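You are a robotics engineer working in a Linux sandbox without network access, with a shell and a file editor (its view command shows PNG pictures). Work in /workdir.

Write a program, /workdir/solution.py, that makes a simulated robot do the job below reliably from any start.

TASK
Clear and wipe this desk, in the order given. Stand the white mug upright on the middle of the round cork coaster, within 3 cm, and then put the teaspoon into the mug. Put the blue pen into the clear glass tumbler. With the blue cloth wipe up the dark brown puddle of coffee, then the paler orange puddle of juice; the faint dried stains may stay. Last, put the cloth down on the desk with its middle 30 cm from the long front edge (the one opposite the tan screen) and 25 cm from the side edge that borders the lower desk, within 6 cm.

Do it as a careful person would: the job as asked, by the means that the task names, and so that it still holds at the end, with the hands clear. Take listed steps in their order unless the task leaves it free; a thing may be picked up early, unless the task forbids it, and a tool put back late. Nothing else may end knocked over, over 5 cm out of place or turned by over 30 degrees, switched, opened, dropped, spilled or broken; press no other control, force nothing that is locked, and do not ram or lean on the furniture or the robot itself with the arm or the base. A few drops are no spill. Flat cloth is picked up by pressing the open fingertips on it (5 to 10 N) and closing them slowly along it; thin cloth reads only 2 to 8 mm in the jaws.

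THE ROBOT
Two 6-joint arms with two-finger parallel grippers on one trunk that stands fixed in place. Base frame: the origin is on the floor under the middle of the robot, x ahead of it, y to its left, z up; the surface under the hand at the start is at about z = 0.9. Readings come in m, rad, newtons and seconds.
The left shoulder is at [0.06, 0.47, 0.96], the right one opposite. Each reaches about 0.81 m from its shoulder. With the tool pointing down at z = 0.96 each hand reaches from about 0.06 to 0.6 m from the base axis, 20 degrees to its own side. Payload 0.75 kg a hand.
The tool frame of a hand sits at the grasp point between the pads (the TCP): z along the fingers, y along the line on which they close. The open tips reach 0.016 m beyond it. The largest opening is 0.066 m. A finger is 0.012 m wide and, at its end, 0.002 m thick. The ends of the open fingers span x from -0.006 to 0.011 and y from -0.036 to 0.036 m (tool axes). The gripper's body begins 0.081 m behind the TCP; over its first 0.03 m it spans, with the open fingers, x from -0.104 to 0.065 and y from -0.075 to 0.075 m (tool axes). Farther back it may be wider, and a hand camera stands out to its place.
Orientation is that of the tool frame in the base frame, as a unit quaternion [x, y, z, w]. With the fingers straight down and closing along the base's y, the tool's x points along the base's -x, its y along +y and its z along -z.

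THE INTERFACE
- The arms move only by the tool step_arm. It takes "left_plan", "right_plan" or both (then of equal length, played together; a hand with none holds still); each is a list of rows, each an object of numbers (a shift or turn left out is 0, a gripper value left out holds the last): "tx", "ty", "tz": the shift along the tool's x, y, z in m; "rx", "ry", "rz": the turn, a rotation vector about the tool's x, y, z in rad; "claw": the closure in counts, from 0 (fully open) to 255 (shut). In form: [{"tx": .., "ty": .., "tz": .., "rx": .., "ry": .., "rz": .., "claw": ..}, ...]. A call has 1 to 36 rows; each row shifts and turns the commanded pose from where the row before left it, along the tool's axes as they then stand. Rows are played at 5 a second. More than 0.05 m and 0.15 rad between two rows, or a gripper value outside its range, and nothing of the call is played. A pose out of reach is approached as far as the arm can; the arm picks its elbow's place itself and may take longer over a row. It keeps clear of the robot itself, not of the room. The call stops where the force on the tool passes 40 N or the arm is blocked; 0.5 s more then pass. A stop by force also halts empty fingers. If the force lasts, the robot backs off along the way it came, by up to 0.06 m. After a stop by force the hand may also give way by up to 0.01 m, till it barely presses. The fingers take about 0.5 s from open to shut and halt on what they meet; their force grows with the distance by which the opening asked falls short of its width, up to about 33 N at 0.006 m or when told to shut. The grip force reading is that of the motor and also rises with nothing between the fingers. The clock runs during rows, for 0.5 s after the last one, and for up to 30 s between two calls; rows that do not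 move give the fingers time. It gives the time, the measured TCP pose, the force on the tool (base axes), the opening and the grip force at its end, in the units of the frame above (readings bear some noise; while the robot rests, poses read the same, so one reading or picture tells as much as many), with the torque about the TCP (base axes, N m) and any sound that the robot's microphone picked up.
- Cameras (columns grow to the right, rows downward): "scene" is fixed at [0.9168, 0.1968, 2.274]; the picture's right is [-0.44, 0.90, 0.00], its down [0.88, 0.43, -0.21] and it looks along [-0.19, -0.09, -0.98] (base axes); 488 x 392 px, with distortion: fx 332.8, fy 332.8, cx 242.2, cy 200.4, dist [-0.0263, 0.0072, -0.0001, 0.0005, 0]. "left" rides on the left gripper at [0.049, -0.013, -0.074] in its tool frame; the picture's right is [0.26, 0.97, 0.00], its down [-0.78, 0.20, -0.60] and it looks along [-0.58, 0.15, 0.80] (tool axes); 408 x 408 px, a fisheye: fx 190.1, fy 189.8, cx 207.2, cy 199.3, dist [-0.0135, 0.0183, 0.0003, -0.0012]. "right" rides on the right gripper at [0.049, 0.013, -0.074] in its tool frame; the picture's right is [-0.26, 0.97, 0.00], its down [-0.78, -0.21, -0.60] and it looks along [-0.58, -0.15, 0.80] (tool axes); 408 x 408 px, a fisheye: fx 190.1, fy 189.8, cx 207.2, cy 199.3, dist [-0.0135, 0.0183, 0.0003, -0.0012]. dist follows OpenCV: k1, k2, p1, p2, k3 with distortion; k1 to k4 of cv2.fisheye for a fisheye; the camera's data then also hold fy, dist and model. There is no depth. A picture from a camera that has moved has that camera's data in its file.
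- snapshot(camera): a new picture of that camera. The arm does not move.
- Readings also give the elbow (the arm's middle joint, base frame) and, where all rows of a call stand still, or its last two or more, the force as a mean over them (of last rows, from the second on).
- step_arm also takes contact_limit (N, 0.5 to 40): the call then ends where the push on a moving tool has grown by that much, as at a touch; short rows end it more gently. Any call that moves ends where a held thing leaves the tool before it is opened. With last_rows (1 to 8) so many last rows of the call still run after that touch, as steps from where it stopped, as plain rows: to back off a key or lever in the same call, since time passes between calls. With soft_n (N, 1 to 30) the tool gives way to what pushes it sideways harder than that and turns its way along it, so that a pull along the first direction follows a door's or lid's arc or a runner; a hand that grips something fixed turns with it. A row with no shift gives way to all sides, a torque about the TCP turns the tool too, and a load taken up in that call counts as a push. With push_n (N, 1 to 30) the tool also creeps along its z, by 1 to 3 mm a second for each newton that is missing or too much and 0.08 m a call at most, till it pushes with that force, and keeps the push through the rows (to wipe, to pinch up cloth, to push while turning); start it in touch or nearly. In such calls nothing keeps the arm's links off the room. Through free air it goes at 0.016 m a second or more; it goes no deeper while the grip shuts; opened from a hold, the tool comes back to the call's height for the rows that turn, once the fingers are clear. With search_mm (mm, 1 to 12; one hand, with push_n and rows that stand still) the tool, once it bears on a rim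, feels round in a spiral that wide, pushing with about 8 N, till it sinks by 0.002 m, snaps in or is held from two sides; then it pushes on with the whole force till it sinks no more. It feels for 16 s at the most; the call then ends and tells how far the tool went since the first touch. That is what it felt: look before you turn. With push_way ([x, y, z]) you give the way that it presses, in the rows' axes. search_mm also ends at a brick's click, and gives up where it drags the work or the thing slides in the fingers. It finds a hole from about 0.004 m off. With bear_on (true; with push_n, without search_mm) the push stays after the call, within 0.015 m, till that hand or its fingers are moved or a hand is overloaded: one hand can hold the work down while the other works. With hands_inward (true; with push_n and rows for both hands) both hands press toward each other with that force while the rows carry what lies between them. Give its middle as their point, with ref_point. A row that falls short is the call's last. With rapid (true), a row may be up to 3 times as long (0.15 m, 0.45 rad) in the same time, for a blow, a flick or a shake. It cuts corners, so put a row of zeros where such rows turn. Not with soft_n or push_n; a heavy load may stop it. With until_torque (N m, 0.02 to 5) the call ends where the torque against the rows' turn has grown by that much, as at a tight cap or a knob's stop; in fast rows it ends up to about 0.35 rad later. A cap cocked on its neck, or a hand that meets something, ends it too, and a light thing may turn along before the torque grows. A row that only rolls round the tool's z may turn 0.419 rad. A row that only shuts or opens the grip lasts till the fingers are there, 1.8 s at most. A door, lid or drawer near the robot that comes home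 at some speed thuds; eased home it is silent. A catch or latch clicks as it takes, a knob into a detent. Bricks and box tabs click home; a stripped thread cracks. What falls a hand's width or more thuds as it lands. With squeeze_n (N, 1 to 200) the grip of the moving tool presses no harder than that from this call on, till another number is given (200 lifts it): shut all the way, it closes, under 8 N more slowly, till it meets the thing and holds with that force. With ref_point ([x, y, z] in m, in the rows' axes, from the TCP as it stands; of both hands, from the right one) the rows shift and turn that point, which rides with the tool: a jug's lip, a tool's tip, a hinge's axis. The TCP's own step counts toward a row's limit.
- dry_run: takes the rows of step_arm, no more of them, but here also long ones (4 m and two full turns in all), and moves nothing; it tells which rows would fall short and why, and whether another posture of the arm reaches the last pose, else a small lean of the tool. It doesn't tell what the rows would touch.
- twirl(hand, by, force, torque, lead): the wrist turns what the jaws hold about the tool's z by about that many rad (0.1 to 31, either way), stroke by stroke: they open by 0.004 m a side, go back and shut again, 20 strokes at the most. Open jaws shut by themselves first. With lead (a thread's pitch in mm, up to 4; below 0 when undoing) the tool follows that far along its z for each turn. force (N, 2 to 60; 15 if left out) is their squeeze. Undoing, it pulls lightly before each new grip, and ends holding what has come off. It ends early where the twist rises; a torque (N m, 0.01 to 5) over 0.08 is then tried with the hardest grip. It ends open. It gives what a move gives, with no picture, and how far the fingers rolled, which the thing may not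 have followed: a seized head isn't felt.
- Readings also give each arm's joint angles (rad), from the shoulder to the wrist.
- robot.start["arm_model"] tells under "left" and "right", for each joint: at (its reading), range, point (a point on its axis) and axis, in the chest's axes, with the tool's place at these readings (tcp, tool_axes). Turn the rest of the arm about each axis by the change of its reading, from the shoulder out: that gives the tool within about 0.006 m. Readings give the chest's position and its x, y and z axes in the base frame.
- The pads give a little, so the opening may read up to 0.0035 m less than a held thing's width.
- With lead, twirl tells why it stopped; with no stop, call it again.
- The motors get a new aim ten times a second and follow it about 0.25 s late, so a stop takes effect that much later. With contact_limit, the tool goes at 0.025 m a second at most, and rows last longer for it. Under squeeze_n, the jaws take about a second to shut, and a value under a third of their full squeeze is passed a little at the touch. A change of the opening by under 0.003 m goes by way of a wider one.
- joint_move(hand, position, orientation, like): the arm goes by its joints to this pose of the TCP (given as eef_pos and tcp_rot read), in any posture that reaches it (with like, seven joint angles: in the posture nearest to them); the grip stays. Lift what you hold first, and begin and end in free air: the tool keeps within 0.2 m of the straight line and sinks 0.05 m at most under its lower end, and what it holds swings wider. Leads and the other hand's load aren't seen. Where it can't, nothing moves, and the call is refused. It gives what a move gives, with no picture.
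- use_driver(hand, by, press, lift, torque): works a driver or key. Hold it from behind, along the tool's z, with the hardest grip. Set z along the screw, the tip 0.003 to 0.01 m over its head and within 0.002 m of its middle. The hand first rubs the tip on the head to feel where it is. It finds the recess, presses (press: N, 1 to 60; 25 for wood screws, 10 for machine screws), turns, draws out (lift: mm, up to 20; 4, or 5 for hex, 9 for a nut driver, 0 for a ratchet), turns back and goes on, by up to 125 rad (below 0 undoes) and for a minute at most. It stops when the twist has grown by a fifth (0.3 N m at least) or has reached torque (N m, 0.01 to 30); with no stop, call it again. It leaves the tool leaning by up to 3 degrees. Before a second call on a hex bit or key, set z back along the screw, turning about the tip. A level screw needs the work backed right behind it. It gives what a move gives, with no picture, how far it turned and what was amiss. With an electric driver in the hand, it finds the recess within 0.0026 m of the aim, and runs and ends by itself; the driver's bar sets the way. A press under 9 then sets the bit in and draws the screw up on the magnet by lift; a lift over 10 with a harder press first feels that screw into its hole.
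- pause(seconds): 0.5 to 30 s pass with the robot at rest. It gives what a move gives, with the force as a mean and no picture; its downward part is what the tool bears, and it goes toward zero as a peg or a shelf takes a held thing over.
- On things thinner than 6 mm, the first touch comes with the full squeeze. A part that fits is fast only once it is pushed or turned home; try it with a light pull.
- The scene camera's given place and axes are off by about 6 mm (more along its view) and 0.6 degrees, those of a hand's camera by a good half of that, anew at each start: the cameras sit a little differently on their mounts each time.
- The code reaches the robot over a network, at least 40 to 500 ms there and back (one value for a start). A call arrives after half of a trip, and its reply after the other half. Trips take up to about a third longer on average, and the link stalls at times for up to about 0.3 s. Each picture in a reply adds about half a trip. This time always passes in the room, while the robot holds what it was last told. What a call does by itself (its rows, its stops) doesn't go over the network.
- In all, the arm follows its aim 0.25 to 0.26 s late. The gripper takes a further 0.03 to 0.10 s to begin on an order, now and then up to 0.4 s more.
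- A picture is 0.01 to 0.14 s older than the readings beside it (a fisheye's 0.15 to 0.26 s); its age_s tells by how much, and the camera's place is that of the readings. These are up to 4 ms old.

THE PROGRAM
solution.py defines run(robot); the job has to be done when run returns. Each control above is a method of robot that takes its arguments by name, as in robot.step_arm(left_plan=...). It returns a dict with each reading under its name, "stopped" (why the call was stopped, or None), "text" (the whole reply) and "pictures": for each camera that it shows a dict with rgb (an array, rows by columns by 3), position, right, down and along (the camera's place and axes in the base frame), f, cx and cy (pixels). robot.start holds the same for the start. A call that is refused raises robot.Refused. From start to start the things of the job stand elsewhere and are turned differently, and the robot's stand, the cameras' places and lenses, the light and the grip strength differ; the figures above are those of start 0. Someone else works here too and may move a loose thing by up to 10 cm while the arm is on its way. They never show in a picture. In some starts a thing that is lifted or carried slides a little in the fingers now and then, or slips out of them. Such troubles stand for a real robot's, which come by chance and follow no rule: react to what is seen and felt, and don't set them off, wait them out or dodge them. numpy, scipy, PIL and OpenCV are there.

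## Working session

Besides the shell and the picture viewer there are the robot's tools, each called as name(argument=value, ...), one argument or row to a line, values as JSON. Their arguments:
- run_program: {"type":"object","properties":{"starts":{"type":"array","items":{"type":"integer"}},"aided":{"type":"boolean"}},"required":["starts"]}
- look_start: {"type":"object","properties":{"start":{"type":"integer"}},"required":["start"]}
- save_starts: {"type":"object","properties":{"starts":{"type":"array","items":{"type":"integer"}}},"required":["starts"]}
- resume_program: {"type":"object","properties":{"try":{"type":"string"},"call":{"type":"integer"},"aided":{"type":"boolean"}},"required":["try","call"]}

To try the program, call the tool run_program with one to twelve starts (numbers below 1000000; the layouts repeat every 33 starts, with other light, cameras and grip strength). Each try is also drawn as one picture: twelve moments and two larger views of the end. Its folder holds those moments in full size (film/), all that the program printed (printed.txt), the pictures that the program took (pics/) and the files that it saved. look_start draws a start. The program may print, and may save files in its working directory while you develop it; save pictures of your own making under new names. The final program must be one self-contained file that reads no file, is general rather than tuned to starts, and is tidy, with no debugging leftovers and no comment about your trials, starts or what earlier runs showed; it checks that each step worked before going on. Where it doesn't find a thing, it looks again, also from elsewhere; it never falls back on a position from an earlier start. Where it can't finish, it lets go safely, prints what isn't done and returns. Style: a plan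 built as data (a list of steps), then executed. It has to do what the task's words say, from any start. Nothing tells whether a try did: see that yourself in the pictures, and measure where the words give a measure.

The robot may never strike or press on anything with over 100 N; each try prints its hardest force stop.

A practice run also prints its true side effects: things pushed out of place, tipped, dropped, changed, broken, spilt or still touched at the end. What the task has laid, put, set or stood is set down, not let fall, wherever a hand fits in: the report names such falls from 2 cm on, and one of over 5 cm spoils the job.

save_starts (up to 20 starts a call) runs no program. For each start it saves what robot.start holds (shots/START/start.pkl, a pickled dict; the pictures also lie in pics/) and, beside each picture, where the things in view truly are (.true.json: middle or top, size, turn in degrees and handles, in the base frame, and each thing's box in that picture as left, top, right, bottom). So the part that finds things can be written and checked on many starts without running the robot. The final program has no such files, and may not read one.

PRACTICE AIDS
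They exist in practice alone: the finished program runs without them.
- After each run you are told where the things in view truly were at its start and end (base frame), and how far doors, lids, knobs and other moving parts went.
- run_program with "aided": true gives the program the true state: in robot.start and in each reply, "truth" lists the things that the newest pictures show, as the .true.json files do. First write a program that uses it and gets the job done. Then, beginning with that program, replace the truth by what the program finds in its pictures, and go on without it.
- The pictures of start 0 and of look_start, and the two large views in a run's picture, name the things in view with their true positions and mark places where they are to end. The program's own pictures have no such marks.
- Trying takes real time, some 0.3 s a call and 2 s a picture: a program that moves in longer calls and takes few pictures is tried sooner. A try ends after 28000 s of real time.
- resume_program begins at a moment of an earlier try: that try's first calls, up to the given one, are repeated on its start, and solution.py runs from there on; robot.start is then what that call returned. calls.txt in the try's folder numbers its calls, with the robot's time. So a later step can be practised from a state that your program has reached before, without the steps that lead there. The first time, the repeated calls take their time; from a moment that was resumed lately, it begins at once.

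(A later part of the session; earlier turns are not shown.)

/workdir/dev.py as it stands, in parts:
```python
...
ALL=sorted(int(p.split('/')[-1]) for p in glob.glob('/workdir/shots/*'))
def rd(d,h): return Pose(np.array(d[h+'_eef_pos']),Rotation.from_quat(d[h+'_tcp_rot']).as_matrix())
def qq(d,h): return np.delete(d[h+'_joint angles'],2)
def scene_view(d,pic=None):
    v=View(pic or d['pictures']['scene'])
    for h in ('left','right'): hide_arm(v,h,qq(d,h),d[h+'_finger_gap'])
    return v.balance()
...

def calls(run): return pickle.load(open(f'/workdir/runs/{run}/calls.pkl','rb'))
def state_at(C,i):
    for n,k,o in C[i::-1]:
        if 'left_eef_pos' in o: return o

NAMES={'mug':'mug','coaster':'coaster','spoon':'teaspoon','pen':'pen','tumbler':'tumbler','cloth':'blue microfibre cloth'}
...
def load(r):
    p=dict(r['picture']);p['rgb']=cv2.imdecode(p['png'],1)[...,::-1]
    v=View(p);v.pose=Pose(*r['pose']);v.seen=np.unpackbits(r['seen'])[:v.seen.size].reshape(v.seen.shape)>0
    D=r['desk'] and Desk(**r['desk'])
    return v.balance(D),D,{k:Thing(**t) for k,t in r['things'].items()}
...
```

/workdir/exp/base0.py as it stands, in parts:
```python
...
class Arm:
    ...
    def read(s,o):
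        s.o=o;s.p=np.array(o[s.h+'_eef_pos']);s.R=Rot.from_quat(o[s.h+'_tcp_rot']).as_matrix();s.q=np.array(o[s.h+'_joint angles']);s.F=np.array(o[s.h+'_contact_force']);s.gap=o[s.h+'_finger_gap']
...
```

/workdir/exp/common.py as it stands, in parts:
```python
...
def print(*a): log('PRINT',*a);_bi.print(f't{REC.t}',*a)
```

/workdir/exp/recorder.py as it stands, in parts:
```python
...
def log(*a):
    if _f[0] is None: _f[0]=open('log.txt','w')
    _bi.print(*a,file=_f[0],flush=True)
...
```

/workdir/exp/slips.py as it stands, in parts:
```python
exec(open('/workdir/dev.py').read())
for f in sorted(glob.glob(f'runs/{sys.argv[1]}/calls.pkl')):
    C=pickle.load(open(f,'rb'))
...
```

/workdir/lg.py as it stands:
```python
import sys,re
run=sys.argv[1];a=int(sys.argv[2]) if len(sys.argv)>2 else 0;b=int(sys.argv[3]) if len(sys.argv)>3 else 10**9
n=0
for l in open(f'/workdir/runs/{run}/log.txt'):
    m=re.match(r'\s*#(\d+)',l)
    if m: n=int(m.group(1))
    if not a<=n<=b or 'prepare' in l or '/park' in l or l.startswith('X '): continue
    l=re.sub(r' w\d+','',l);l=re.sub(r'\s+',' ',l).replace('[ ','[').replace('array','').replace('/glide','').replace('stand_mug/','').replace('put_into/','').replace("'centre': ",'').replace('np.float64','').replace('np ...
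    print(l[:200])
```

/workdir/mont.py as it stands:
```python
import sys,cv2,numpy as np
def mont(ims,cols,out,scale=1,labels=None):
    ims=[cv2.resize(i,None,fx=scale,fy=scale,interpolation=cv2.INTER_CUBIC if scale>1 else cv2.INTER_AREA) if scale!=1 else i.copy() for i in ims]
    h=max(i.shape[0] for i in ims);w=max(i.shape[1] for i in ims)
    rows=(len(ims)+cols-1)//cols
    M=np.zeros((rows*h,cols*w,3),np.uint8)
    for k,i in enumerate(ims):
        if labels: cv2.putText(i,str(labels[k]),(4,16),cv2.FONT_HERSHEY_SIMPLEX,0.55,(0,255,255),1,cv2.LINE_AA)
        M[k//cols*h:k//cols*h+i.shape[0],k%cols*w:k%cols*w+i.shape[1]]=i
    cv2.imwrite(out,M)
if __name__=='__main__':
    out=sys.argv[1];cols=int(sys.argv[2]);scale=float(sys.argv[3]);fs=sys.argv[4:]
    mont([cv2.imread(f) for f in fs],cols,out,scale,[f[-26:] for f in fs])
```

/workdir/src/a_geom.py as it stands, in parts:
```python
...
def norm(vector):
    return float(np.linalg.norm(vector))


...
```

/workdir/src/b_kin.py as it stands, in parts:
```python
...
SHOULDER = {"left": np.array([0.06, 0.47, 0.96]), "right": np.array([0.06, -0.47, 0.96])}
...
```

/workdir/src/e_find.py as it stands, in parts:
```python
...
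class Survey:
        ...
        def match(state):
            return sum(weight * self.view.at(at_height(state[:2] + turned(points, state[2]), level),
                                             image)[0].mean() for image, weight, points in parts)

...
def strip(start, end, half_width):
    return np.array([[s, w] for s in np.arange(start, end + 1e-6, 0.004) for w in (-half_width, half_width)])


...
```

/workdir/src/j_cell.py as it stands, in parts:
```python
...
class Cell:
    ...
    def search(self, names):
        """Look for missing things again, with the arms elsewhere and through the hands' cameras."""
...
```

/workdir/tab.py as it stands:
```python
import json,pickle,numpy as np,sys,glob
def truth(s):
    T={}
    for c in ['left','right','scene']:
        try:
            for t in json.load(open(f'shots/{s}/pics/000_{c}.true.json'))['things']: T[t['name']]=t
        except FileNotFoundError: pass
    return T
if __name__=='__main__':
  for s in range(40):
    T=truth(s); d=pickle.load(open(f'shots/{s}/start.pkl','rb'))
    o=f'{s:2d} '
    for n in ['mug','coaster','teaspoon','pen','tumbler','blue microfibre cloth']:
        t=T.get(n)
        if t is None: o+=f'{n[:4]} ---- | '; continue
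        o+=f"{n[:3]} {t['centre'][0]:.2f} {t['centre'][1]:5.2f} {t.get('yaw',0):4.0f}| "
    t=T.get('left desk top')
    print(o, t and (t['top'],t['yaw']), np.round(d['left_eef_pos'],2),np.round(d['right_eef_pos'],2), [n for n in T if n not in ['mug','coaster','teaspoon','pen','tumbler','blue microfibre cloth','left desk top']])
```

```bash
cd /workdir && python lg.py 015_start42 108 165 | grep -v "withdraw\|search\|^MAP" | cut -c1-175; cat > exp/moves.py <<'EOF'
exec(open('/workdir/dev.py').read())
for f in sorted(glob.glob(f'runs/{sys.argv[1]}/calls.pkl')):
    C=pickle.load(open(f,'rb'));last={}
    tags={int(l.split()[0][1:]):l.split()[3] for l in open(f.replace('calls.pkl','log.txt')) if l.startswith('  #')}
    for i,(n,k,o) in enumerate(C):
        for t in o.get('truth') or []:
            if t['name'] not in NAMES.values(): continue
            c=np.array(t['centre']);p=last.get(t['name']);last[t['name']]=(c,t.get('yaw'),i)
            if p is None or norm(c-p[0])<0.012 or abs(c[2]-p[0][2])>0.003: continue
            s0,s1=state_at(C,p[2]),state_at(C,i)
            d=[min(norm(np.array(s[h+'_eef_pos'])-p[0]) for h in SHOULDER) for s in(s0,s1)]
            if min(s0[h+'_finger_gap'] for h in SHOULDER)<0.02 and d[0]<0.1: continue
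            print(f[5:-10],t['name'],f'calls {p[2]}-{i}',tags.get(i),'by',((c-p[0])[:2]*1e3).round(),'yaw',p[1],t.get('yaw'),'hand dist',np.round(d,3))
EOF
python exp/moves.py '01[35]_*'
```

```text
 #108 t199.9 lower left p [0.431 0.492 0.928] err [0 1 0] F [2.1 -1.3 5.8] gap 0.0402 
 #109 t201.5 lower/touch left p [0.431 0.492 0.915] err [0 1 -1] F [-0.9 0.6 6.4] gap 0.0402 
 #110 t202.3 lower/touch left p [0.431 0.492 0.915] err [0 1 3] F [6.3 -1.1 17.9] gap 0.0395 
 #111 t203.2 lower/touch left p [0.431 0.493 0.915] err [1 1 7] F [4.4 -0.4 23.8] gap 0.0407 
 !! call 112 step_arm stopped in row 4 (left hand): the force on the tool passed its limit at 40 N (the readings are from after the stop); the commanded pose is now the measur
PRINT While trying to put the teaspoon into the mug: the left arm stopped: stopped in row 4 (left hand): the force on the tool passed its limit at 40 N (the readings are from 
 #113 t207.0 come_to_rest/recover/let_go left grip ((0.04), 4) p [0.431 0.49 0.916] gap 0.0394 
PLAN spoon left cost 0.51 tilt 12 [0.01 0.25 1.75 -0.12 1.32 -0.55] -> [-1.2 0.39 1.65 1.24 1.74 -2.1 ] 
 #124 t227.4 reach_for/travel left p [0.436 0.488 0.983] err [0 4 -3] F [1.4 -1.6 7. ] gap 0.04 
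 GLANCE hand ['spoon'] {'spoon': (([3, 5]), (0.87), 2.47)} true [6 2] 
 #126 t230.0 lower left p [0.433 0.489 0.927] err [2 1 0] F [2.1 -0.7 5.5] gap 0.04 
 #127 t231.6 lower/touch left p [0.43 0.489 0.917] err [-1 1 1] F [2.6 0.4 5.5] gap 0.04 
 #128 t232.4 lower/touch left p [0.43 0.489 0.915] err [0 1 3] F [1.2 1.4 13.2] gap 0.0399 
 #129 t234.3 take left grip (0.0, 4) p [0.43 0.487 0.916] gap 0.0072 
 #130 t236.8 take left p [0.436 0.483 0.982] err [0 -1 -3] F [1. 0.9 -8.8] gap 0.0071 
 held spoon off [4 -2 3] {[0.396, 0.51, 0.974], 'yaw': 147.0, 'tilt': 3, 'foot_top_z': [0.966, 0.982]} 
 #131 t241.8 bring_to/carry/travel left p [0.371 0.751 1.144] err [2 -3 0] F [-3. -15.4 -4.9] gap 0.0068 
 held spoon off [-6 3 15] {[0.373, 0.748, 1.106], 'yaw': 14.0, 'tilt': 91, 'foot_top_z': [1.036, 1.176]} 
 GLANCE hand ['mug'] {} true [-4 6] 
 GLANCE scene ['mug'] {'mug': (([-6, 3]), (0.31), -1.92)} true [-4 6] 
 #134 t245.3 lower left p [0.37 0.753 1.047] err [1 -2 -2] F [0.9 2.2 4.9] gap 0.0068 
 held spoon off [-6 4 14] {[0.372, 0.75, 1.008], 'yaw': -29.0, 'tilt': 91, 'foot_top_z': [0.938, 1.078]} 
 #135 t247.0 lower/touch left p [0.37 0.754 1.036] err [0 -1 -1] F [0.5 1.4 5.2] gap 0.0068 
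 held spoon off [-6 4 14] {[0.372, 0.751, 0.997], 'yaw': -36.0, 'tilt': 91, 'foot_top_z': [0.928, 1.067]} 
 #136 t247.8 lower/touch left p [0.37 0.754 1.033] err [1 -1 0] F [0.4 1.1 5.1] gap 0.0068 
 held spoon off [-6 3 14] {[0.372, 0.75, 0.994], 'yaw': -35.0, 'tilt': 91, 'foot_top_z': [0.924, 1.064]} 
 #137 t248.6 lower/touch left p [0.37 0.754 1.029] err [1 -1 -1] F [1.6 1.1 5.1] gap 0.0068 
 held spoon off [-6 4 14] {[0.372, 0.751, 0.99], 'yaw': -35.0, 'tilt': 91, 'foot_top_z': [0.92, 1.06]} 
 #138 t249.4 lower/touch left p [0.37 0.755 1.024] err [1 0 -1] F [1.2 3.1 5. ] gap 0.0068 
 held spoon off [-6 3 14] {[0.372, 0.751, 0.985], 'yaw': -33.0, 'tilt': 91, 'foot_top_z': [0.915, 1.055]} 
 #139 t250.2 lower/touch left p [0.369 0.754 1.02 ] err [0 0 -1] F [0.4 2.2 6.6] gap 0.0068 
 held spoon off [-6 4 14] {[0.372, 0.751, 0.982], 'yaw': -27.0, 'tilt': 91, 'foot_top_z': [0.912, 1.052]} 
 #140 t251.0 lower/touch left p [0.37 0.754 1.021] err [1 -1 3] F [-0.3 2.7 11.1] gap 0.0068 
 held spoon off [-6 4 14] {[0.372, 0.751, 0.982], 'yaw': -17.0, 'tilt': 91, 'foot_top_z': [0.912, 1.052]} 
 #143 t253.5 let_go left grip (0.03, 4) p [0.369 0.754 1.014] gap 0.0302 
PLAN pen left cost 0.64 tilt 12 [-0.74 -0.45 2.52 -0.08 0.87 0.33] -> [-1.75 0.34 1.78 1.21 1.74 0.95] 
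 #149 t266.4 reach_for/travel left p [0.218 0.626 0.99 ] err [2 -1 3] F [4.1 4. 3.4] gap 0.0399 
 GLANCE hand ['pen'] {'pen': (([14, 17]), (0.9), -2.09)} true [10 25] 
 GLANCE scene ['pen'] {'pen': (([2, 4]), (0.44), -2.11)} true [10 25] 
 #152 t269.9 lower left p [0.22 0.633 0.931] err [1 2 1] F [0.2 -0.7 7.2] gap 0.0399 
 #153 t271.6 lower/touch left p [0.219 0.633 0.919] err [-1 1 2] F [-0.6 1.3 7.2] gap 0.0399 
 #154 t272.4 lower/touch left p [0.218 0.632 0.916] err [-1 1 3] F [0.5 -0.7 13.7] gap 0.0399 
 #155 t273.2 lower/touch left p [0.219 0.633 0.916] err [-1 1 7] F [-3.6 -5.3 30.5] gap 0.0402 
 !! call 156 step_arm stopped in row 2 (left hand): the force on the tool passed its limit at 40 N (the readings are from after the stop); the commanded pose is now the measur
PRINT While trying to put the pen into the tumbler: the left arm stopped: stopped in row 2 (left hand): the force on the tool passed its limit at 40 N (the readings are from a
 #157 t276.1 come_to_rest/recover/let_go left grip ((0.04), 4) p [0.219 0.634 0.917] gap 0.0401 
PLAN pen left cost 0.64 tilt 12 [-0.74 -0.45 2.52 -0.08 0.87 0.33] -> [-1.75 0.34 1.78 1.21 1.74 0.95] 
 #163 t289.3 reach_for/travel left p [0.214 0.629 0.989] err [-2 2 2] F [7.1 5. 4.8] gap 0.0401 
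 GLANCE hand ['pen'] {'pen': (([15, 19]), (0.9), -2.09)} true [10 25] 
 GLANCE scene ['pen'] {'pen': (([1, 2]), (0.44), -2.11)} true [10 25] 
013_start10 coaster calls 44-45 stand_mug/lower/touch/glide by [12. -2.] yaw 149.0 149.0 hand dist [0.116 0.112]
013_start10 coaster calls 47-48 stand_mug/let_go/withdraw by [-9. -8.] yaw 149.0 155.0 hand dist [0.111 0.17 ]
013_start2 coaster calls 43-44 come_to_rest/recover/set_down/carry by [-127.   32.] yaw -149.0 -178.0 hand dist [0.126 0.254]
013_start2 teaspoon calls 43-44 come_to_rest/recover/set_down/carry by [-30.  32.] yaw 119.0 95.0 hand dist [0.156 0.146]
013_start2 mug calls 75-76 stand_mug/take by [-12.   5.] yaw 24.0 36.0 hand dist [0.07  0.068]
013_start2 mug calls 95-96 stand_mug/take by [-13.  14.] yaw 15.0 36.0 hand dist [0.071 0.069]
013_start5 coaster calls 38-39 stand_mug/bring_to/carry by [37.  0.] yaw 91.0 109.0 hand dist [0.278 0.103]
013_start6 teaspoon calls 140-141 stand_mug/take by [-14.  -2.] yaw 162.0 151.0 hand dist [0.067 0.067]
013_start8 mug calls 32-33 stand_mug/reach_for/travel by [-29. -53.] yaw -45.0 -46.0 hand dist [0.443 0.119]
013_start8 mug calls 34-35 None by [ -6. -12.] yaw -46.0 -47.0 hand dist [0.131 0.131]
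013_start9 pen calls 105-106 None by [-14.   3.] yaw -121.0 -95.0 hand dist [0.147 0.228]
015_start33 mug calls 14-15 prepare/calibrate/travel by [-71. -17.] yaw -45.0 -48.0 hand dist [0.216 0.329]
015_start35 pen calls 74-75 None by [ 8. 10.] yaw -40.0 -41.0 hand dist [0.289 0.287]
015_start35 pen calls 110-111 put_into/take by [-13. -19.] yaw -45.0 -20.0 hand dist [0.039 0.04 ]
015_start40 teaspoon calls 75-76 put_into/take by [ 7. 10.] yaw -31.0 -17.0 hand dist [0.054 0.054]
015_start40 pen calls 138-139 None by [ 42. -24.] yaw -136.0 -172.0 hand dist [0.062 0.069]
015_start40 pen calls 161-162 put_into/take by [-13. -35.] yaw 175.0 132.0 hand dist [0.064 0.06 ]
015_start40 tumbler calls 161-162 put_into/take by [-15. -29.] yaw -66.0 -62.0 hand dist [0.066 0.067]
015_start42 teaspoon calls 88-89 put_into/lower/glide by [69. 39.] yaw 138.0 137.0 hand dist [0.098 0.059]
015_start43 coaster calls 61-62 stand_mug/take/glide by [11.  8.] yaw 148.0 149.0 hand dist [0.109 0.139]
015_start43 teaspoon calls 93-94 put_into/reach_for/travel by [45. -7.] yaw -34.0 -30.0 hand dist [0.551 0.097]
015_start43 teaspoon calls 95-96 None by [26. -4.] yaw -30.0 -30.0 hand dist [0.13 0.13]
```

```bash
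cd /workdir && cat > exp/held.py <<'EOF'
exec(open('/workdir/dev.py').read())
import re
for f in sorted(glob.glob(f'runs/{sys.argv[1]}/log.txt')):
    o='';tag=''
    for l in open(f):
        if l.startswith('PLAN'):
            if o: print(o)
            m=re.match(r'PLAN (\w+) (\w+) cost (\S+) tilt (\d+) \[(.*?)\]',l);o=f"{f[5:-8].replace('_start','/')} {m[1]} {m[2][0]} c{m[3]} t{m[4]} q5 {m[5].split()[-1]}" if m[1] in sys.argv[2] else ''
        elif not o: continue
        elif l.startswith('  #'):
            tag=l.split()[3]
            if tag.endswith('/take'): o+=f" gap{float(l.split()[-1])*1e3:.0f}"
        elif 'held' in l and ' off ' in l and ('take' in tag or 'carry' in tag):
            off=re.search(r'off \[(.*?)\]',l)[1].split();o+=f" | {tag.split('/')[1][:5]} {','.join(off)} t{re.search(r'tilt.: (-?[0-9]+)',l)[1]}"
        elif l.startswith('PRINT') and 'While' in l: o+=' !'+l.split(': ',1)[1].strip()[:34]
    if o: print(o)
EOF
python exp/held.py '015_*' spoon,pen
```

```text
015/35 spoon l c1.32 t26 q5 -0.47 gap4 | take 4,1,3 t12 | set_d 5,1,3 t13
015/35 spoon r c0.75 t12 q5 -0.62 gap7 | take 9,-6,0 t12 !the right arm stopped: stopped in 
015/35 spoon l c6.43 t44 q5 1.36 gap0 !the spoon is not in the hand
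015/35 spoon l c6.27 t44 q5 1.22 gap0 !the spoon is not in the hand
015/35 spoon l c5.45 t42 q5 0.64 gap10 | take 13,5,3 t42 | set_d 8,-9,4 t42
015/36 spoon l c1.71 t40 q5 0.06 gap4 | take -2,-6,3 t14 | set_d -2,-7,3 t15
015/36 spoon r c0.53 t12 q5 -0.74 gap8 | take -3,-8,3 t16 | bring -7,-11,-1 t91
015/36 pen l c1.24 t38 q5 0.21 gap10 | take -5,-7,0 t6 | bring -1,-10,4 t101
015/37 spoon l c1.26 t32 q5 -0.25 gap7 | take 1,7,2 t18 | set_d 0,7,1 t18
015/37 spoon r c0.66 t25 q5 1.47 gap8 | take 3,3,3 t18 | bring 2,7,-1 t93 !the mug does not show where it was | recov 4,3,-4 t91
015/37 spoon r c0.58 t12 q5 1. gap7 | take 0,4,4 t11 | bring 1,7,3 t91
015/37 pen l c0.69 t12 q5 0.38 gap11 | take -6,8,-1 t1 | bring -4,11,-1 t90
015/38 spoon l c1.52 t38 q5 -0.77 gap5 | take 0,0,0 t10 | set_d -2,0,2 t9
015/38 spoon r c0.76 t12 q5 -0.66 gap8 | take 0,0,-1 t3 | bring -3,-2,0 t91 !the mug does not show where it was | recov 1,-1,0 t5
015/38 spoon r c0.77 t12 q5 -0.68 gap8 | take -1,-3,0 t3 | bring -3,-3,2 t90
015/38 pen l c0.78 t25 q5 -0.52 gap8 | take 2,-1,-3 t1 | bring 3,1,-8 t89
015/39 spoon l c0.73 t12 q5 0.41 gap8 | take -2,-3,2 t3 | bring -4,-3,2 t93
015/39 pen l c1.09 t12 q5 1.83 gap8 | take -1,-7,2 t0 | bring -6,-6,-2 t89
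015/40 spoon r c1.56 t38 q5 1.42 gap2 | take 5,-4,9 t86 | bring -2,-9,-1 t96 !the mug does not show where it was | recov 5,-4,8 t86
015/40 spoon r c0.98 t38 q5 1.44 gap8 | take 6,-5,1 t23 !the right arm stopped: stopped in 
015/40 spoon r c3.68 t40 q5 0.02 !the spoon does not show where it w
015/40 spoon r c3.67 t40 q5 0.02 gap2 | take 2,-8,7 t87 | set_d 7,-2,8 t89
015/40 spoon r c0.57 t12 q5 1.32 gap7 | take 2,-2,3 t13 | bring 2,-1,0 t91
015/40 pen l c4.38 t40 q5 1.04 !the left arm stopped: stopped in r
015/40 pen l c4.45 t30 q5 0.25 gap0 !the pen is not in the hand
015/40 pen l c5.47 t42 q5 -0.51 gap6 | take 3,0,-3 t64 | set_d 7,2,-11 t68
015/40 pen l c1.24 t38 q5 -0.33 gap8 | take 2,0,0 t71 | bring 0,0,-3 t94
015/41 spoon l c1.64 t26 q5 1.04 gap5 | take -4,2,4 t15 | set_d 3,7,4 t15
015/41 spoon r c0.52 t12 q5 -0.62 gap7 | take 5,0,0 t14 | bring 2,-2,1 t90
015/41 pen l c0.73 t38 q5 -0.3 gap8 | take 4,-1,1 t1 | bring -2,1,-4 t90 !the left arm stopped: out of reach | recov 54,191,33 t66
015/42 spoon l c0.51 t12 q5 -0.5 gap0 !the spoon is not in the hand !the left arm stopped: stopped in r
015/42 spoon l c0.52 t12 q5 -0.63 !the left arm stopped: stopped in r
015/42 spoon l c0.51 t12 q5 -0.55 gap7 | take 4,-2,3 t3 | bring -6,3,15 t91
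015/42 pen l c0.64 t12 q5 0.33 !the left arm stopped: stopped in r
015/42 pen l c0.64 t12 q5 0.33 !the left arm stopped: stopped in r
015/42 pen l c0.64 t12 q5 0.33 !the left arm stopped: stopped in r
015/42 pen l c0.64 t12 q5 0.33 !the left arm stopped: stopped in r
015/42 pen l c0.64 t12 q5 0.33 !the left arm stopped: stopped in r
015/43 spoon l c0.87 t12 q5 0.43 gap8 | take -3,0,1 t0 | bring -1,-1,4 t91 !the mug does not show where it was | recov -2,-1,3 t1
015/43 spoon l c0.87 t12 q5 0.46 !the spoon does not show where it w
015/43 spoon l c1.37 t25 q5 0.58 gap2 | take -22,-7,-53 t17 !the spoon is not in the hand
015/43 spoon l c0.86 t12 q5 0.26 gap8 | take 3,-3,1 t1 | bring 0,-3,-1 t93
015/43 pen l c0.88 t25 q5 1.61 gap11 | take 2,6,-1 t54 | bring 1,-3,12 t89
015/46 spoon l c1.06 t25 q5 -0.86 gap8 | take -4,1,2 t1 | bring -8,2,-2 t101
015/46 pen l c0.93 t12 q5 -0.61 gap8 | take -3,-2,-1 t1 | bring -6,1,-7 t90
015/57 spoon r c0.54 t12 q5 -0.56 gap8 | take 5,-1,2 t0 | bring 4,-5,0 t90
015/57 pen r c0.97 t25 q5 0.48 gap10 !the right arm stopped: stopped in 
015/57 pen r c0.78 t25 q5 0.57 gap11 | take 4,-1,-2 t35 | bring 6,-5,1 t95
```

```bash
cd /workdir && ls && wc -l src/*.py && cat mk.py ed.py && cat src/a_geom.py src/b_kin.py
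```

```text
dev.py
ed.py
exp
lg.py
mk.py
mont.py
pics
runs
shots
solution.py
src
start0
tab.py
v
  113 src/a_geom.py
   45 src/b_kin.py
  199 src/c_cam.py
   86 src/d_desk.py
  323 src/e_find.py
  153 src/f_arm.py
  156 src/g_calib.py
   78 src/h_room.py
  207 src/i_grips.py
   89 src/i_grips2.py
  193 src/j_cell.py
  235 src/k_skills.py
   66 src/l_plan.py
 1943 total
"""python mk.py [exp/file.py] : concatenates src (+ dev recorder + experiment) into solution.py"""
import sys,glob
src=''.join(open(f).read() for f in sorted(glob.glob('/workdir/src/*.py')))
if len(sys.argv)>1:
    src+=''.join('\n'+open(f).read() for f in sys.argv[1:])+'\n'+open('/workdir/exp/recorder.py').read()
open('/workdir/solution.py','w').write(src.rstrip()+'\n')
compile(src,'s','exec')
def sub(f,a,b,n=1):
    s=open(f).read();assert s.count(a)>=1,(f,a);open(f,'w').write(s.replace(a,b) if n==0 else s.replace(a,b,n))
def between(f,a,b,new):
    s=open(f).read();i=s.index(a);j=s.index(b,i+1) if b else len(s);open(f,'w').write(s[:i]+new+s[j:])
"""Clear and wipe the desk: mug onto the coaster, spoon into the mug, pen into the tumbler,
wipe up the coffee and then the juice, and lay the cloth down at its place."""
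from collections import Counter
from dataclasses import dataclass, field, replace
from functools import cache, partial
from itertools import product

import cv2
import numpy as np
from scipy.spatial.transform import Rotation

# ---------------------------------------------------------------------------------------------
# Sizes (m) and weights (N)
# ---------------------------------------------------------------------------------------------
DESK_Z = 0.9
MUG_RADIUS, MUG_HEIGHT, MUG_WALL = 0.039, 0.095, 0.004
MUG_WEIGHT = 3.3
GLASS_RADIUS, GLASS_HEIGHT = 0.039, 0.092
COASTER_RADIUS, COASTER_HEIGHT = 0.05, 0.006
STICK_LENGTH = 0.141
CLOTH_FROM_FRONT, CLOTH_FROM_SIDE = 0.30, 0.25
PUDDLES = ("coffee", "juice")

TIP = 0.016
FULL_GAP = 0.066
UP = np.array([0.0, 0.0, 1.0])


# ---------------------------------------------------------------------------------------------
# Geometry
# ---------------------------------------------------------------------------------------------
def rotation(vector):
    return Rotation.from_rotvec(vector).as_matrix()


def turn_of(matrix):
    return Rotation.from_matrix(matrix).as_rotvec()


def about_x(angle):
    c, s = np.cos(angle), np.sin(angle)
    return np.array([[1, 0, 0], [0, c, -s], [0, s, c]])


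def about_y(angle):
    c, s = np.cos(angle), np.sin(angle)
    return np.array([[c, 0, s], [0, 1, 0], [-s, 0, c]])


def about_z(angle):
    c, s = np.cos(angle), np.sin(angle)
    return np.array([[c, -s, 0], [s, c, 0], [0, 0, 1]])


def norm(vector):
    return float(np.linalg.norm(vector))


def unit(vector):
    return np.asarray(vector, float) / max(norm(vector), 1e-9)


def heading(angle):
    return np.array([np.cos(angle), np.sin(angle)])


def bearing(vector):
    return float(np.arctan2(vector[1], vector[0]))


def leftward(vector):
    return np.array([-vector[1], vector[0]])


def wrap(angle):
    return (angle + np.pi) % (2 * np.pi) - np.pi


def at_height(xy, z):
    """Points of the plane (last axis: x, y) as points in space."""
    xy = np.asarray(xy, float)[..., :2]
    return np.concatenate([xy, np.full(xy.shape[:-1] + (1,), float(z))], -1)


def circle(count):
    return heading(np.arange(count) * 2 * np.pi / count).T


def to_segment(points, a, b):
    """Distance of points from the segment from a to b."""
    along = np.clip((points - a) @ (b - a) / max(norm(b - a) ** 2, 1e-12), 0, 1)
    return np.linalg.norm(points - a - np.asarray(along)[..., None] * (b - a), axis=-1)


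@dataclass
class Pose:
    p: np.ndarray
    R: np.ndarray

    def __matmul__(self, other):
        return Pose(self.p + self.R @ other.p, self.R @ other.R)

    def inverse(self):
        return Pose(-self.R.T @ self.p, self.R.T)

    def apply(self, points):
        return np.asarray(points, float) @ self.R.T + self.p

    def moved(self, shift, turn=(0, 0, 0)):
        """Shifted, and turned about its own origin, both along the base's axes."""
        return Pose(self.p + shift, rotation(turn) @ self.R)


# ---------------------------------------------------------------------------------------------
# The arms' kinematics (six joints, spherical wrist)
# ---------------------------------------------------------------------------------------------
UPPER_ARM, UPPER_ARM_KINK, FOREARM, HAND = 0.30585, 0.19595, 0.3, 0.2
SHOULDER = {"left": np.array([0.06, 0.47, 0.96]), "right": np.array([0.06, -0.47, 0.96])}
MIRROR = {"left": -1, "right": 1}
JOINT_MIN = np.array([-3.0, -1.75, 0.31, -3.0, 0.08, -3.0])
JOINT_MAX = np.array([3.0, 1.2, 2.9, 3.0, 2.17, 3.0])


def chain(side, q):
    """Elbow, wrist and tool pose at these joint angles."""
    base = about_z(MIRROR[side] * q[0])
    elbow = SHOULDER[side] + (base @ about_y(q[1] + UPPER_ARM_KINK))[:, 2] * UPPER_ARM
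    fore = base @ about_y(q[1] + q[2])
    wrist = elbow + fore[:, 2] * FOREARM
    R = fore @ about_z(MIRROR[side] * q[3]) @ about_y(q[4]) @ about_z(MIRROR[side] * q[5])
    return elbow, wrist, Pose(wrist + R[:, 2] * HAND, R)


def forward(side, q):
    return chain(side, q)[2]


def joints_for(side, pose):
    """Joint angles for a tool pose, elbow up and wrist bent downward; None when too far."""
    wrist = pose.p - pose.R[:, 2] * HAND - SHOULDER[side]
    cosine = (wrist @ wrist - UPPER_ARM ** 2 - FOREARM ** 2) / (2 * UPPER_ARM * FOREARM)
    if abs(cosine) >= 1:
        return None
    bend, swing = np.arccos(cosine), bearing(wrist)
    lean = np.arctan2(np.hypot(wrist[0], wrist[1]), wrist[2])
    lean -= np.arctan2(FOREARM * np.sin(bend), UPPER_ARM + FOREARM * cosine)
    M = (about_z(swing) @ about_y(lean + bend)).T @ pose.R
    sign = MIRROR[side]
    return np.array([sign * swing, lean - UPPER_ARM_KINK, bend + UPPER_ARM_KINK,
                     sign * np.arctan2(M[1, 2], M[0, 2]), np.arccos(np.clip(M[2, 2], -1, 1)),
                     sign * np.arctan2(M[2, 1], -M[2, 0])])


def tool_axes(azimuth, tilt=0.0, roll=0.0):
    """Fingers down, then leant toward the azimuth; without roll the camera is underneath."""
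    return about_z(azimuth) @ about_y(np.pi - tilt) @ about_z(roll)
```

```bash
cd /workdir && cat src/c_cam.py src/d_desk.py
```

```text
# ---------------------------------------------------------------------------------------------
# Pictures
# ---------------------------------------------------------------------------------------------
def blur(image, sigma):
    return cv2.GaussianBlur(image.astype(np.float32), (0, 0), sigma)


def blur_within(image, weight, sigma, floor=1e-3):
    """Blur that takes in only the weighted pixels."""
    weight = weight.astype(np.float32)
    if image.ndim == 3:
        return blur(image * weight[..., None], sigma) / (blur(weight, sigma)[..., None] + floor)
    return blur(image * weight, sigma) / (blur(weight, sigma) + floor)


def disc(radius):
    size = 2 * max(int(round(radius)), 1) + 1
    return cv2.getStructuringElement(cv2.MORPH_ELLIPSE, (size, size))


def morph(mask, operation, radius):
    return cv2.morphologyEx(mask.astype(np.uint8), operation, disc(radius)) > 0


def sample(image, uv):
    """Bilinear samples of an image at pixels (last axis: column, row); 0 outside."""
    flat = np.asarray(uv, np.float32).reshape(-1, 2)
    padded = np.resize(flat, (-(-len(flat) // 512), 512, 2))
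    values = cv2.remap(image.astype(np.float32, copy=False), padded, None, cv2.INTER_LINEAR)
    return values.reshape((-1,) + image.shape[2:])[:len(flat)].reshape(
        np.shape(uv)[:-1] + image.shape[2:])


class Grid:
    """A square-celled map of a level plane: columns run along x, rows along y."""

    def __init__(self, low, high, cell):
        self.low, self.cell = np.asarray(low, float), cell
        xs, ys = (np.arange(a, b, cell) for a, b in zip(low, high))
        self.xy = np.stack(np.meshgrid(xs, ys), -1)

    @classmethod
    def around(cls, centre, reach, cell):
        return cls(np.asarray(centre)[:2] - reach, np.asarray(centre)[:2] + reach, cell)

    def index(self, xy):
        return (np.asarray(xy) - self.low) / self.cell

    def distance(self, xy):
        return np.linalg.norm(self.xy - xy, axis=-1)

    def peak(self, score):
        at = np.unravel_index(np.argmax(score), score.shape)
        return self.xy[at].copy(), float(score[at])


class View:
    """One picture with its lens and pose. `tone` holds lightness, warmth and greenness as
    logarithms relative to the bare desk; `seen` is false where the robot hides the room."""

    def __init__(self, picture):
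        self.rgb = np.asarray(picture["rgb"])
        u, _, vt = np.linalg.svd(np.array([picture[k] for k in ("right", "down", "along")]).T)
        self.pose = Pose(np.array(picture["position"], float), u @ vt)
        self.focal = np.array([picture["f"], picture.get("fy", picture["f"])])
        self.centre = np.array([picture["cx"], picture["cy"]])
        self.dist = np.array(list(picture.get("dist", [])) + [0.0] * 5)
        self.fisheye = picture.get("model") == "fisheye"
        rows, columns = self.rgb.shape[:2]
        self.pixels = np.stack(np.meshgrid(np.arange(columns), np.arange(rows)), -1).astype(float)
        self.seen = np.ones((rows, columns), bool)
        if self.fisheye:
            lit = morph(self.rgb.max(-1) > 12, cv2.MORPH_OPEN, 2)
            radius = np.linalg.norm(self.pixels - self.centre, axis=-1)
            self.seen = radius < radius[lit].max() - 6
        r, g, b = np.moveaxis(np.log(self.rgb.astype(np.float32) + 10), -1, 0)
        self.colour = np.dstack([0.3 * r + 0.55 * g + 0.15 * b, r - b, g - (r + b) / 2])
        self.tone = self.rays = None

    def lens(self, points):
        x, y, z = np.moveaxis(points, -1, 0)
        k = self.dist
        if self.fisheye:
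            r = np.hypot(x, y) + 1e-12
            angle = np.arctan2(r, z)
            a2 = np.minimum(angle ** 2, 2.0)
            gain = angle * (1 + a2 * (k[0] + a2 * (k[1] + a2 * (k[2] + a2 * k[3])))) / r
            return np.stack([x * gain, y * gain], -1) * self.focal + self.centre
        z = np.maximum(z, 1e-3)
        x, y = x / z, y / z
        r2 = np.minimum(x * x + y * y, 2.0)
        gain = 1 + r2 * (k[0] + r2 * (k[1] + r2 * k[4]))
        return np.stack([x * gain + 2 * k[2] * x * y + k[3] * (r2 + 2 * x * x),
                         y * gain + 2 * k[3] * x * y + k[2] * (r2 + 2 * y * y)],
                        -1) * self.focal + self.centre

    def project(self, points):
        return self.lens((np.asarray(points, float) - self.pose.p) @ self.pose.R)

    def own_rays(self, uv):
        """Unit rays through pixels, in the camera's own axes."""
        wanted = (np.asarray(uv, float) - self.centre) / self.focal
        flat = wanted.copy()
        for _ in range(5):
            r = np.linalg.norm(flat, axis=-1, keepdims=True) + 1e-12
            angle = r if self.fisheye else np.arctan(r)
            rays = np.concatenate([flat / r * np.sin(angle), np.cos(angle)], -1)
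            flat = flat + wanted - (self.lens(rays) - self.centre) / self.focal
        return rays

    def on_plane(self, uv=None, z=DESK_Z):
        """Where pixels (all of them, if none are given) look at a level plane."""
        if uv is None and self.rays is None:
            self.rays = self.own_rays(self.pixels)
        rays = (self.rays if uv is None else self.own_rays(uv)) @ self.pose.R.T
        reach = (z - self.pose.p[2]) / np.minimum(rays[..., 2:], -1e-3)
        return self.pose.p[:2] + rays[..., :2] * reach

    def at(self, points, image=None):
        """An image's values (the tone, if none is given) at points, and which of them show."""
        uv = self.project(points)
        return sample(self.tone if image is None else image, uv), sample(self.seen, uv) > 0.99

    def top(self, grid, z=DESK_Z, image=None):
        return self.at(at_height(grid.xy, z), image)

    def grain(self, point):
        """About how many metres a pixel spans there."""
        return norm(point - self.pose.p) / self.focal[0]

    def hide(self, points, margin=0):
        """Mark the outline of these points as hidden."""
        mask = np.zeros(self.seen.shape, np.uint8)
        cv2.fillConvexPoly(mask, cv2.convexHull(self.project(points).round().astype(np.int32)), 1)
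        self.seen &= ~(morph(mask, cv2.MORPH_DILATE, margin) if margin else mask > 0)

    def balance(self, desk=None):
        """Work out the tone, taking the bare desk's smoothly varying colour as zero."""
        small = cv2.blur(self.colour, (3, 3))[::4, ::4]
        xy = self.on_plane(self.pixels[::4, ::4])
        usable = self.seen[::4, ::4] & (np.linalg.norm(xy - (0.45, 0), axis=-1) < 1.1)
        if desk is not None and (usable & (desk.inset(xy) > 0.02)).sum() > 100:
            usable &= desk.inset(xy) > 0.02
        light = usable & (small[..., 0] > np.percentile(small[usable, 0], 85) - 0.3)
        bare = np.zeros_like(small) + np.median(small[light], axis=0)
        for sigma, slack in ((30, 0.3), (12, 0.2), (6, 0.12), (4, 0.09)):
            off = small - bare
            plain = usable & (np.abs(off[..., 0]) < slack) & \
                (np.hypot(off[..., 1], off[..., 2]) < 0.03 + 0.15 * slack)
            bare += blur_within(off, plain, sigma, 0.03)
        self.tone = self.colour - sample(np.pad(bare, ((0, 1), (0, 1), (0, 0)), "edge"),
                                         self.pixels / 4)
        return self


# The hand's shape in tool axes. A finger's y counts outward from its inner face.
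FINGER_TIP = np.array([[x, y, z] for xs, depth, z in (((-0.0015, 0.009), 0.002, TIP),
                                                      ((-0.01, 0.0225), 0.023, -0.045))
                       for x in xs for y in (0, depth)])
FINGER_ROOT = np.array([[x, y, z] for x in (-0.012, 0.025) for y in (0, 0.03)
                        for z in (-0.041, -0.075)])
HAND_BODY = np.array([[x, y, z] for x in (-0.104, 0.065) for y in (-0.075, 0.075)
                      for z in (-0.081, -0.13)])
BALL = np.array([unit((x, y, z)) for x in (-1, 0, 1) for y in (-1, 0, 1) for z in (-1, 0, 1)
                 if (x, y, z) != (0, 0, 0)])


def finger_parts(gap):
    return [(part + (0, gap / 2, 0)) * (1, sign, 1)
            for part in (FINGER_TIP, FINGER_ROOT) for sign in (1, -1)]


def with_edges(corners):
    """Corners with points along the lines between them, for lenses that bend lines."""
    shares = np.linspace(0, 1, 5)[:, None, None, None]
    return (corners[:, None] + shares * (corners - corners[:, None])).reshape(-1, 3)


def hide_arm(view, side, q, gap):
    """Mask an arm that the picture shows from outside."""
    elbow, wrist, tool = chain(side, q)
    shoulder = SHOULDER[side]
    links = ((shoulder - 0.06 * UP, shoulder, 0.075), (shoulder, elbow, 0.065),
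             (elbow, wrist, 0.055), (wrist, tool.apply((0, 0, -0.11)), 0.05))
    for a, b, radius in links:
        view.hide(np.vstack([a + radius * BALL, b + radius * BALL]), 3)
    view.hide(tool.apply(HAND_BODY), 3)
    view.hide(tool.apply(np.vstack(finger_parts(gap))), 4)


def hide_own_hand(view, tool, gap, margin):
    """Mask the fingers and the rail in the picture of that hand's camera."""
    for part in finger_parts(gap):
        view.hide(tool.apply(with_edges(part)), margin)
    rays = view.own_rays(view.pixels[::4, ::4]) @ view.pose.R.T @ tool.R
    ahead = (rays[..., 2] > -0.2 * rays[..., 0]).astype(np.float32)
    view.seen &= sample(ahead, np.minimum(view.pixels / 4, np.array(ahead.shape[::-1]) - 1)) > 0.5


# ---------------------------------------------------------------------------------------------
# Finding the desk
# ---------------------------------------------------------------------------------------------
@dataclass
class Desk:
    corner: np.ndarray
    along: np.ndarray
    corner_seen: bool = False

    @property
    def inward(self):
        return -leftward(self.along)

    @property
    def cloth_place(self):
        return self.place(CLOTH_FROM_SIDE, CLOTH_FROM_FRONT)

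    def place(self, from_side, from_front):
        return self.corner + np.multiply.outer(from_side, self.along) + \
            np.multiply.outer(from_front, self.inward)

    def measure(self, xy):
        """Distances from the side edge and from the front edge."""
        return (xy - self.corner) @ self.along, (xy - self.corner) @ self.inward

    def inset(self, xy):
        """Distance from the border of the part of the desk that is worked on."""
        side, front = self.measure(xy)
        return np.minimum(np.minimum(side, 1.02 - side), np.minimum(front, 0.58 - front))


def is_bare(tone):
    return (tone[..., 0] > -0.3) & (np.hypot(tone[..., 1], tone[..., 2]) < 0.07)


def edge_offsets(view, points, normal, reach):
    """How far along the normal the desk's top begins at these points, and how clearly."""
    steps = np.arange(-reach, reach + 1e-6, 0.001)
    tone, seen = view.at(at_height(points[:, None] + steps[:, None] * normal, DESK_Z))
    rise = np.gradient(cv2.GaussianBlur(np.exp(tone[..., 0]), (9, 1), 2), axis=1)
    return steps[rise.argmax(1)], rise.max(1) * seen.all(1)


def find_desk(view):
    """The front edge is the long border beside the cloth; the side edge closes it on the right."""
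    grid = Grid((-0.5, -1.4), (1.5, 1.6), 0.008)
    tone, seen = view.top(grid)
    bare = is_bare(tone) & seen
    blue = blur(seen & (tone[..., 1] < -0.7), 4) * (blur(bare, 12) > 0.15)
    anchor, strength = grid.peak(blue)
    if strength < 0.2:
        return None
    on, off = grid.xy[bare] - anchor, grid.xy[seen & ~bare] - anchor
    angles, scores, depths = np.radians(np.arange(0, 360, 2.0)), [], []
    for angle in angles:
        inside, outside = (np.histogram(-p @ heading(angle), 50, (0, 0.5),
                                        weights=np.exp(-(p ** 2).sum(1) / 0.4))[0] for p in (on, off))
        step = (inside - outside)[:-3] - (inside - outside)[3:]
        scores.append(step.max())
        depths.append(0.01 * (step.argmax() + 2))
    best = int(np.argmax(np.array(scores) + np.roll(scores, -len(angles) // 4)))
    if scores[best] < 50:
        return None
    desk = Desk(anchor - heading(angles[best]) * depths[best], leftward(heading(angles[best])))
    spots = np.arange(-0.3, 1.0, 0.01)
    for reach in (0.03, 0.012):
        offset, weight = edge_offsets(view, desk.place(spots, 0.0), desk.inward, reach)
        weight, line = np.minimum(weight, 0.03) * (weight > 0.015), np.zeros(2)
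        for slack in (0.03, 0.008, 0.004, 0.002):
            fit = weight / (1 + ((offset - np.polyval(line, spots)) / slack) ** 2)
            line = np.polyfit(spots, offset, 1, w=fit + 1e-9)
        desk = Desk(desk.place(0.0, line[1]), unit(desk.along + line[0] * desk.inward))
    spots, depths = np.arange(-0.55, 0.2, 0.004), np.arange(0.01, 0.13, 0.004)
    tone, seen = view.at(at_height(desk.place(spots[:, None], depths[None, :]), DESK_Z))
    on, off = (is_bare(tone) & seen).mean(1), (~is_bare(tone) & seen).mean(1)
    ends = np.cumsum(off - on)
    end = int(np.argmax(ends))
    if min(off[max(end - 3, 0):end + 1].max(), on[end:end + 5].max()) < 0.45:
        return Desk(desk.place(-0.14, 0.0), desk.along)
    desk = Desk(desk.place(spots[end], 0.0), desk.along, True)
    offset, weight = edge_offsets(view, desk.place(0.0, depths), desk.along, 0.012)
    if (weight > 0.015).sum() > 5:
        desk.corner = desk.place(np.median(offset[weight > 0.015]), 0.0)
    return desk
```

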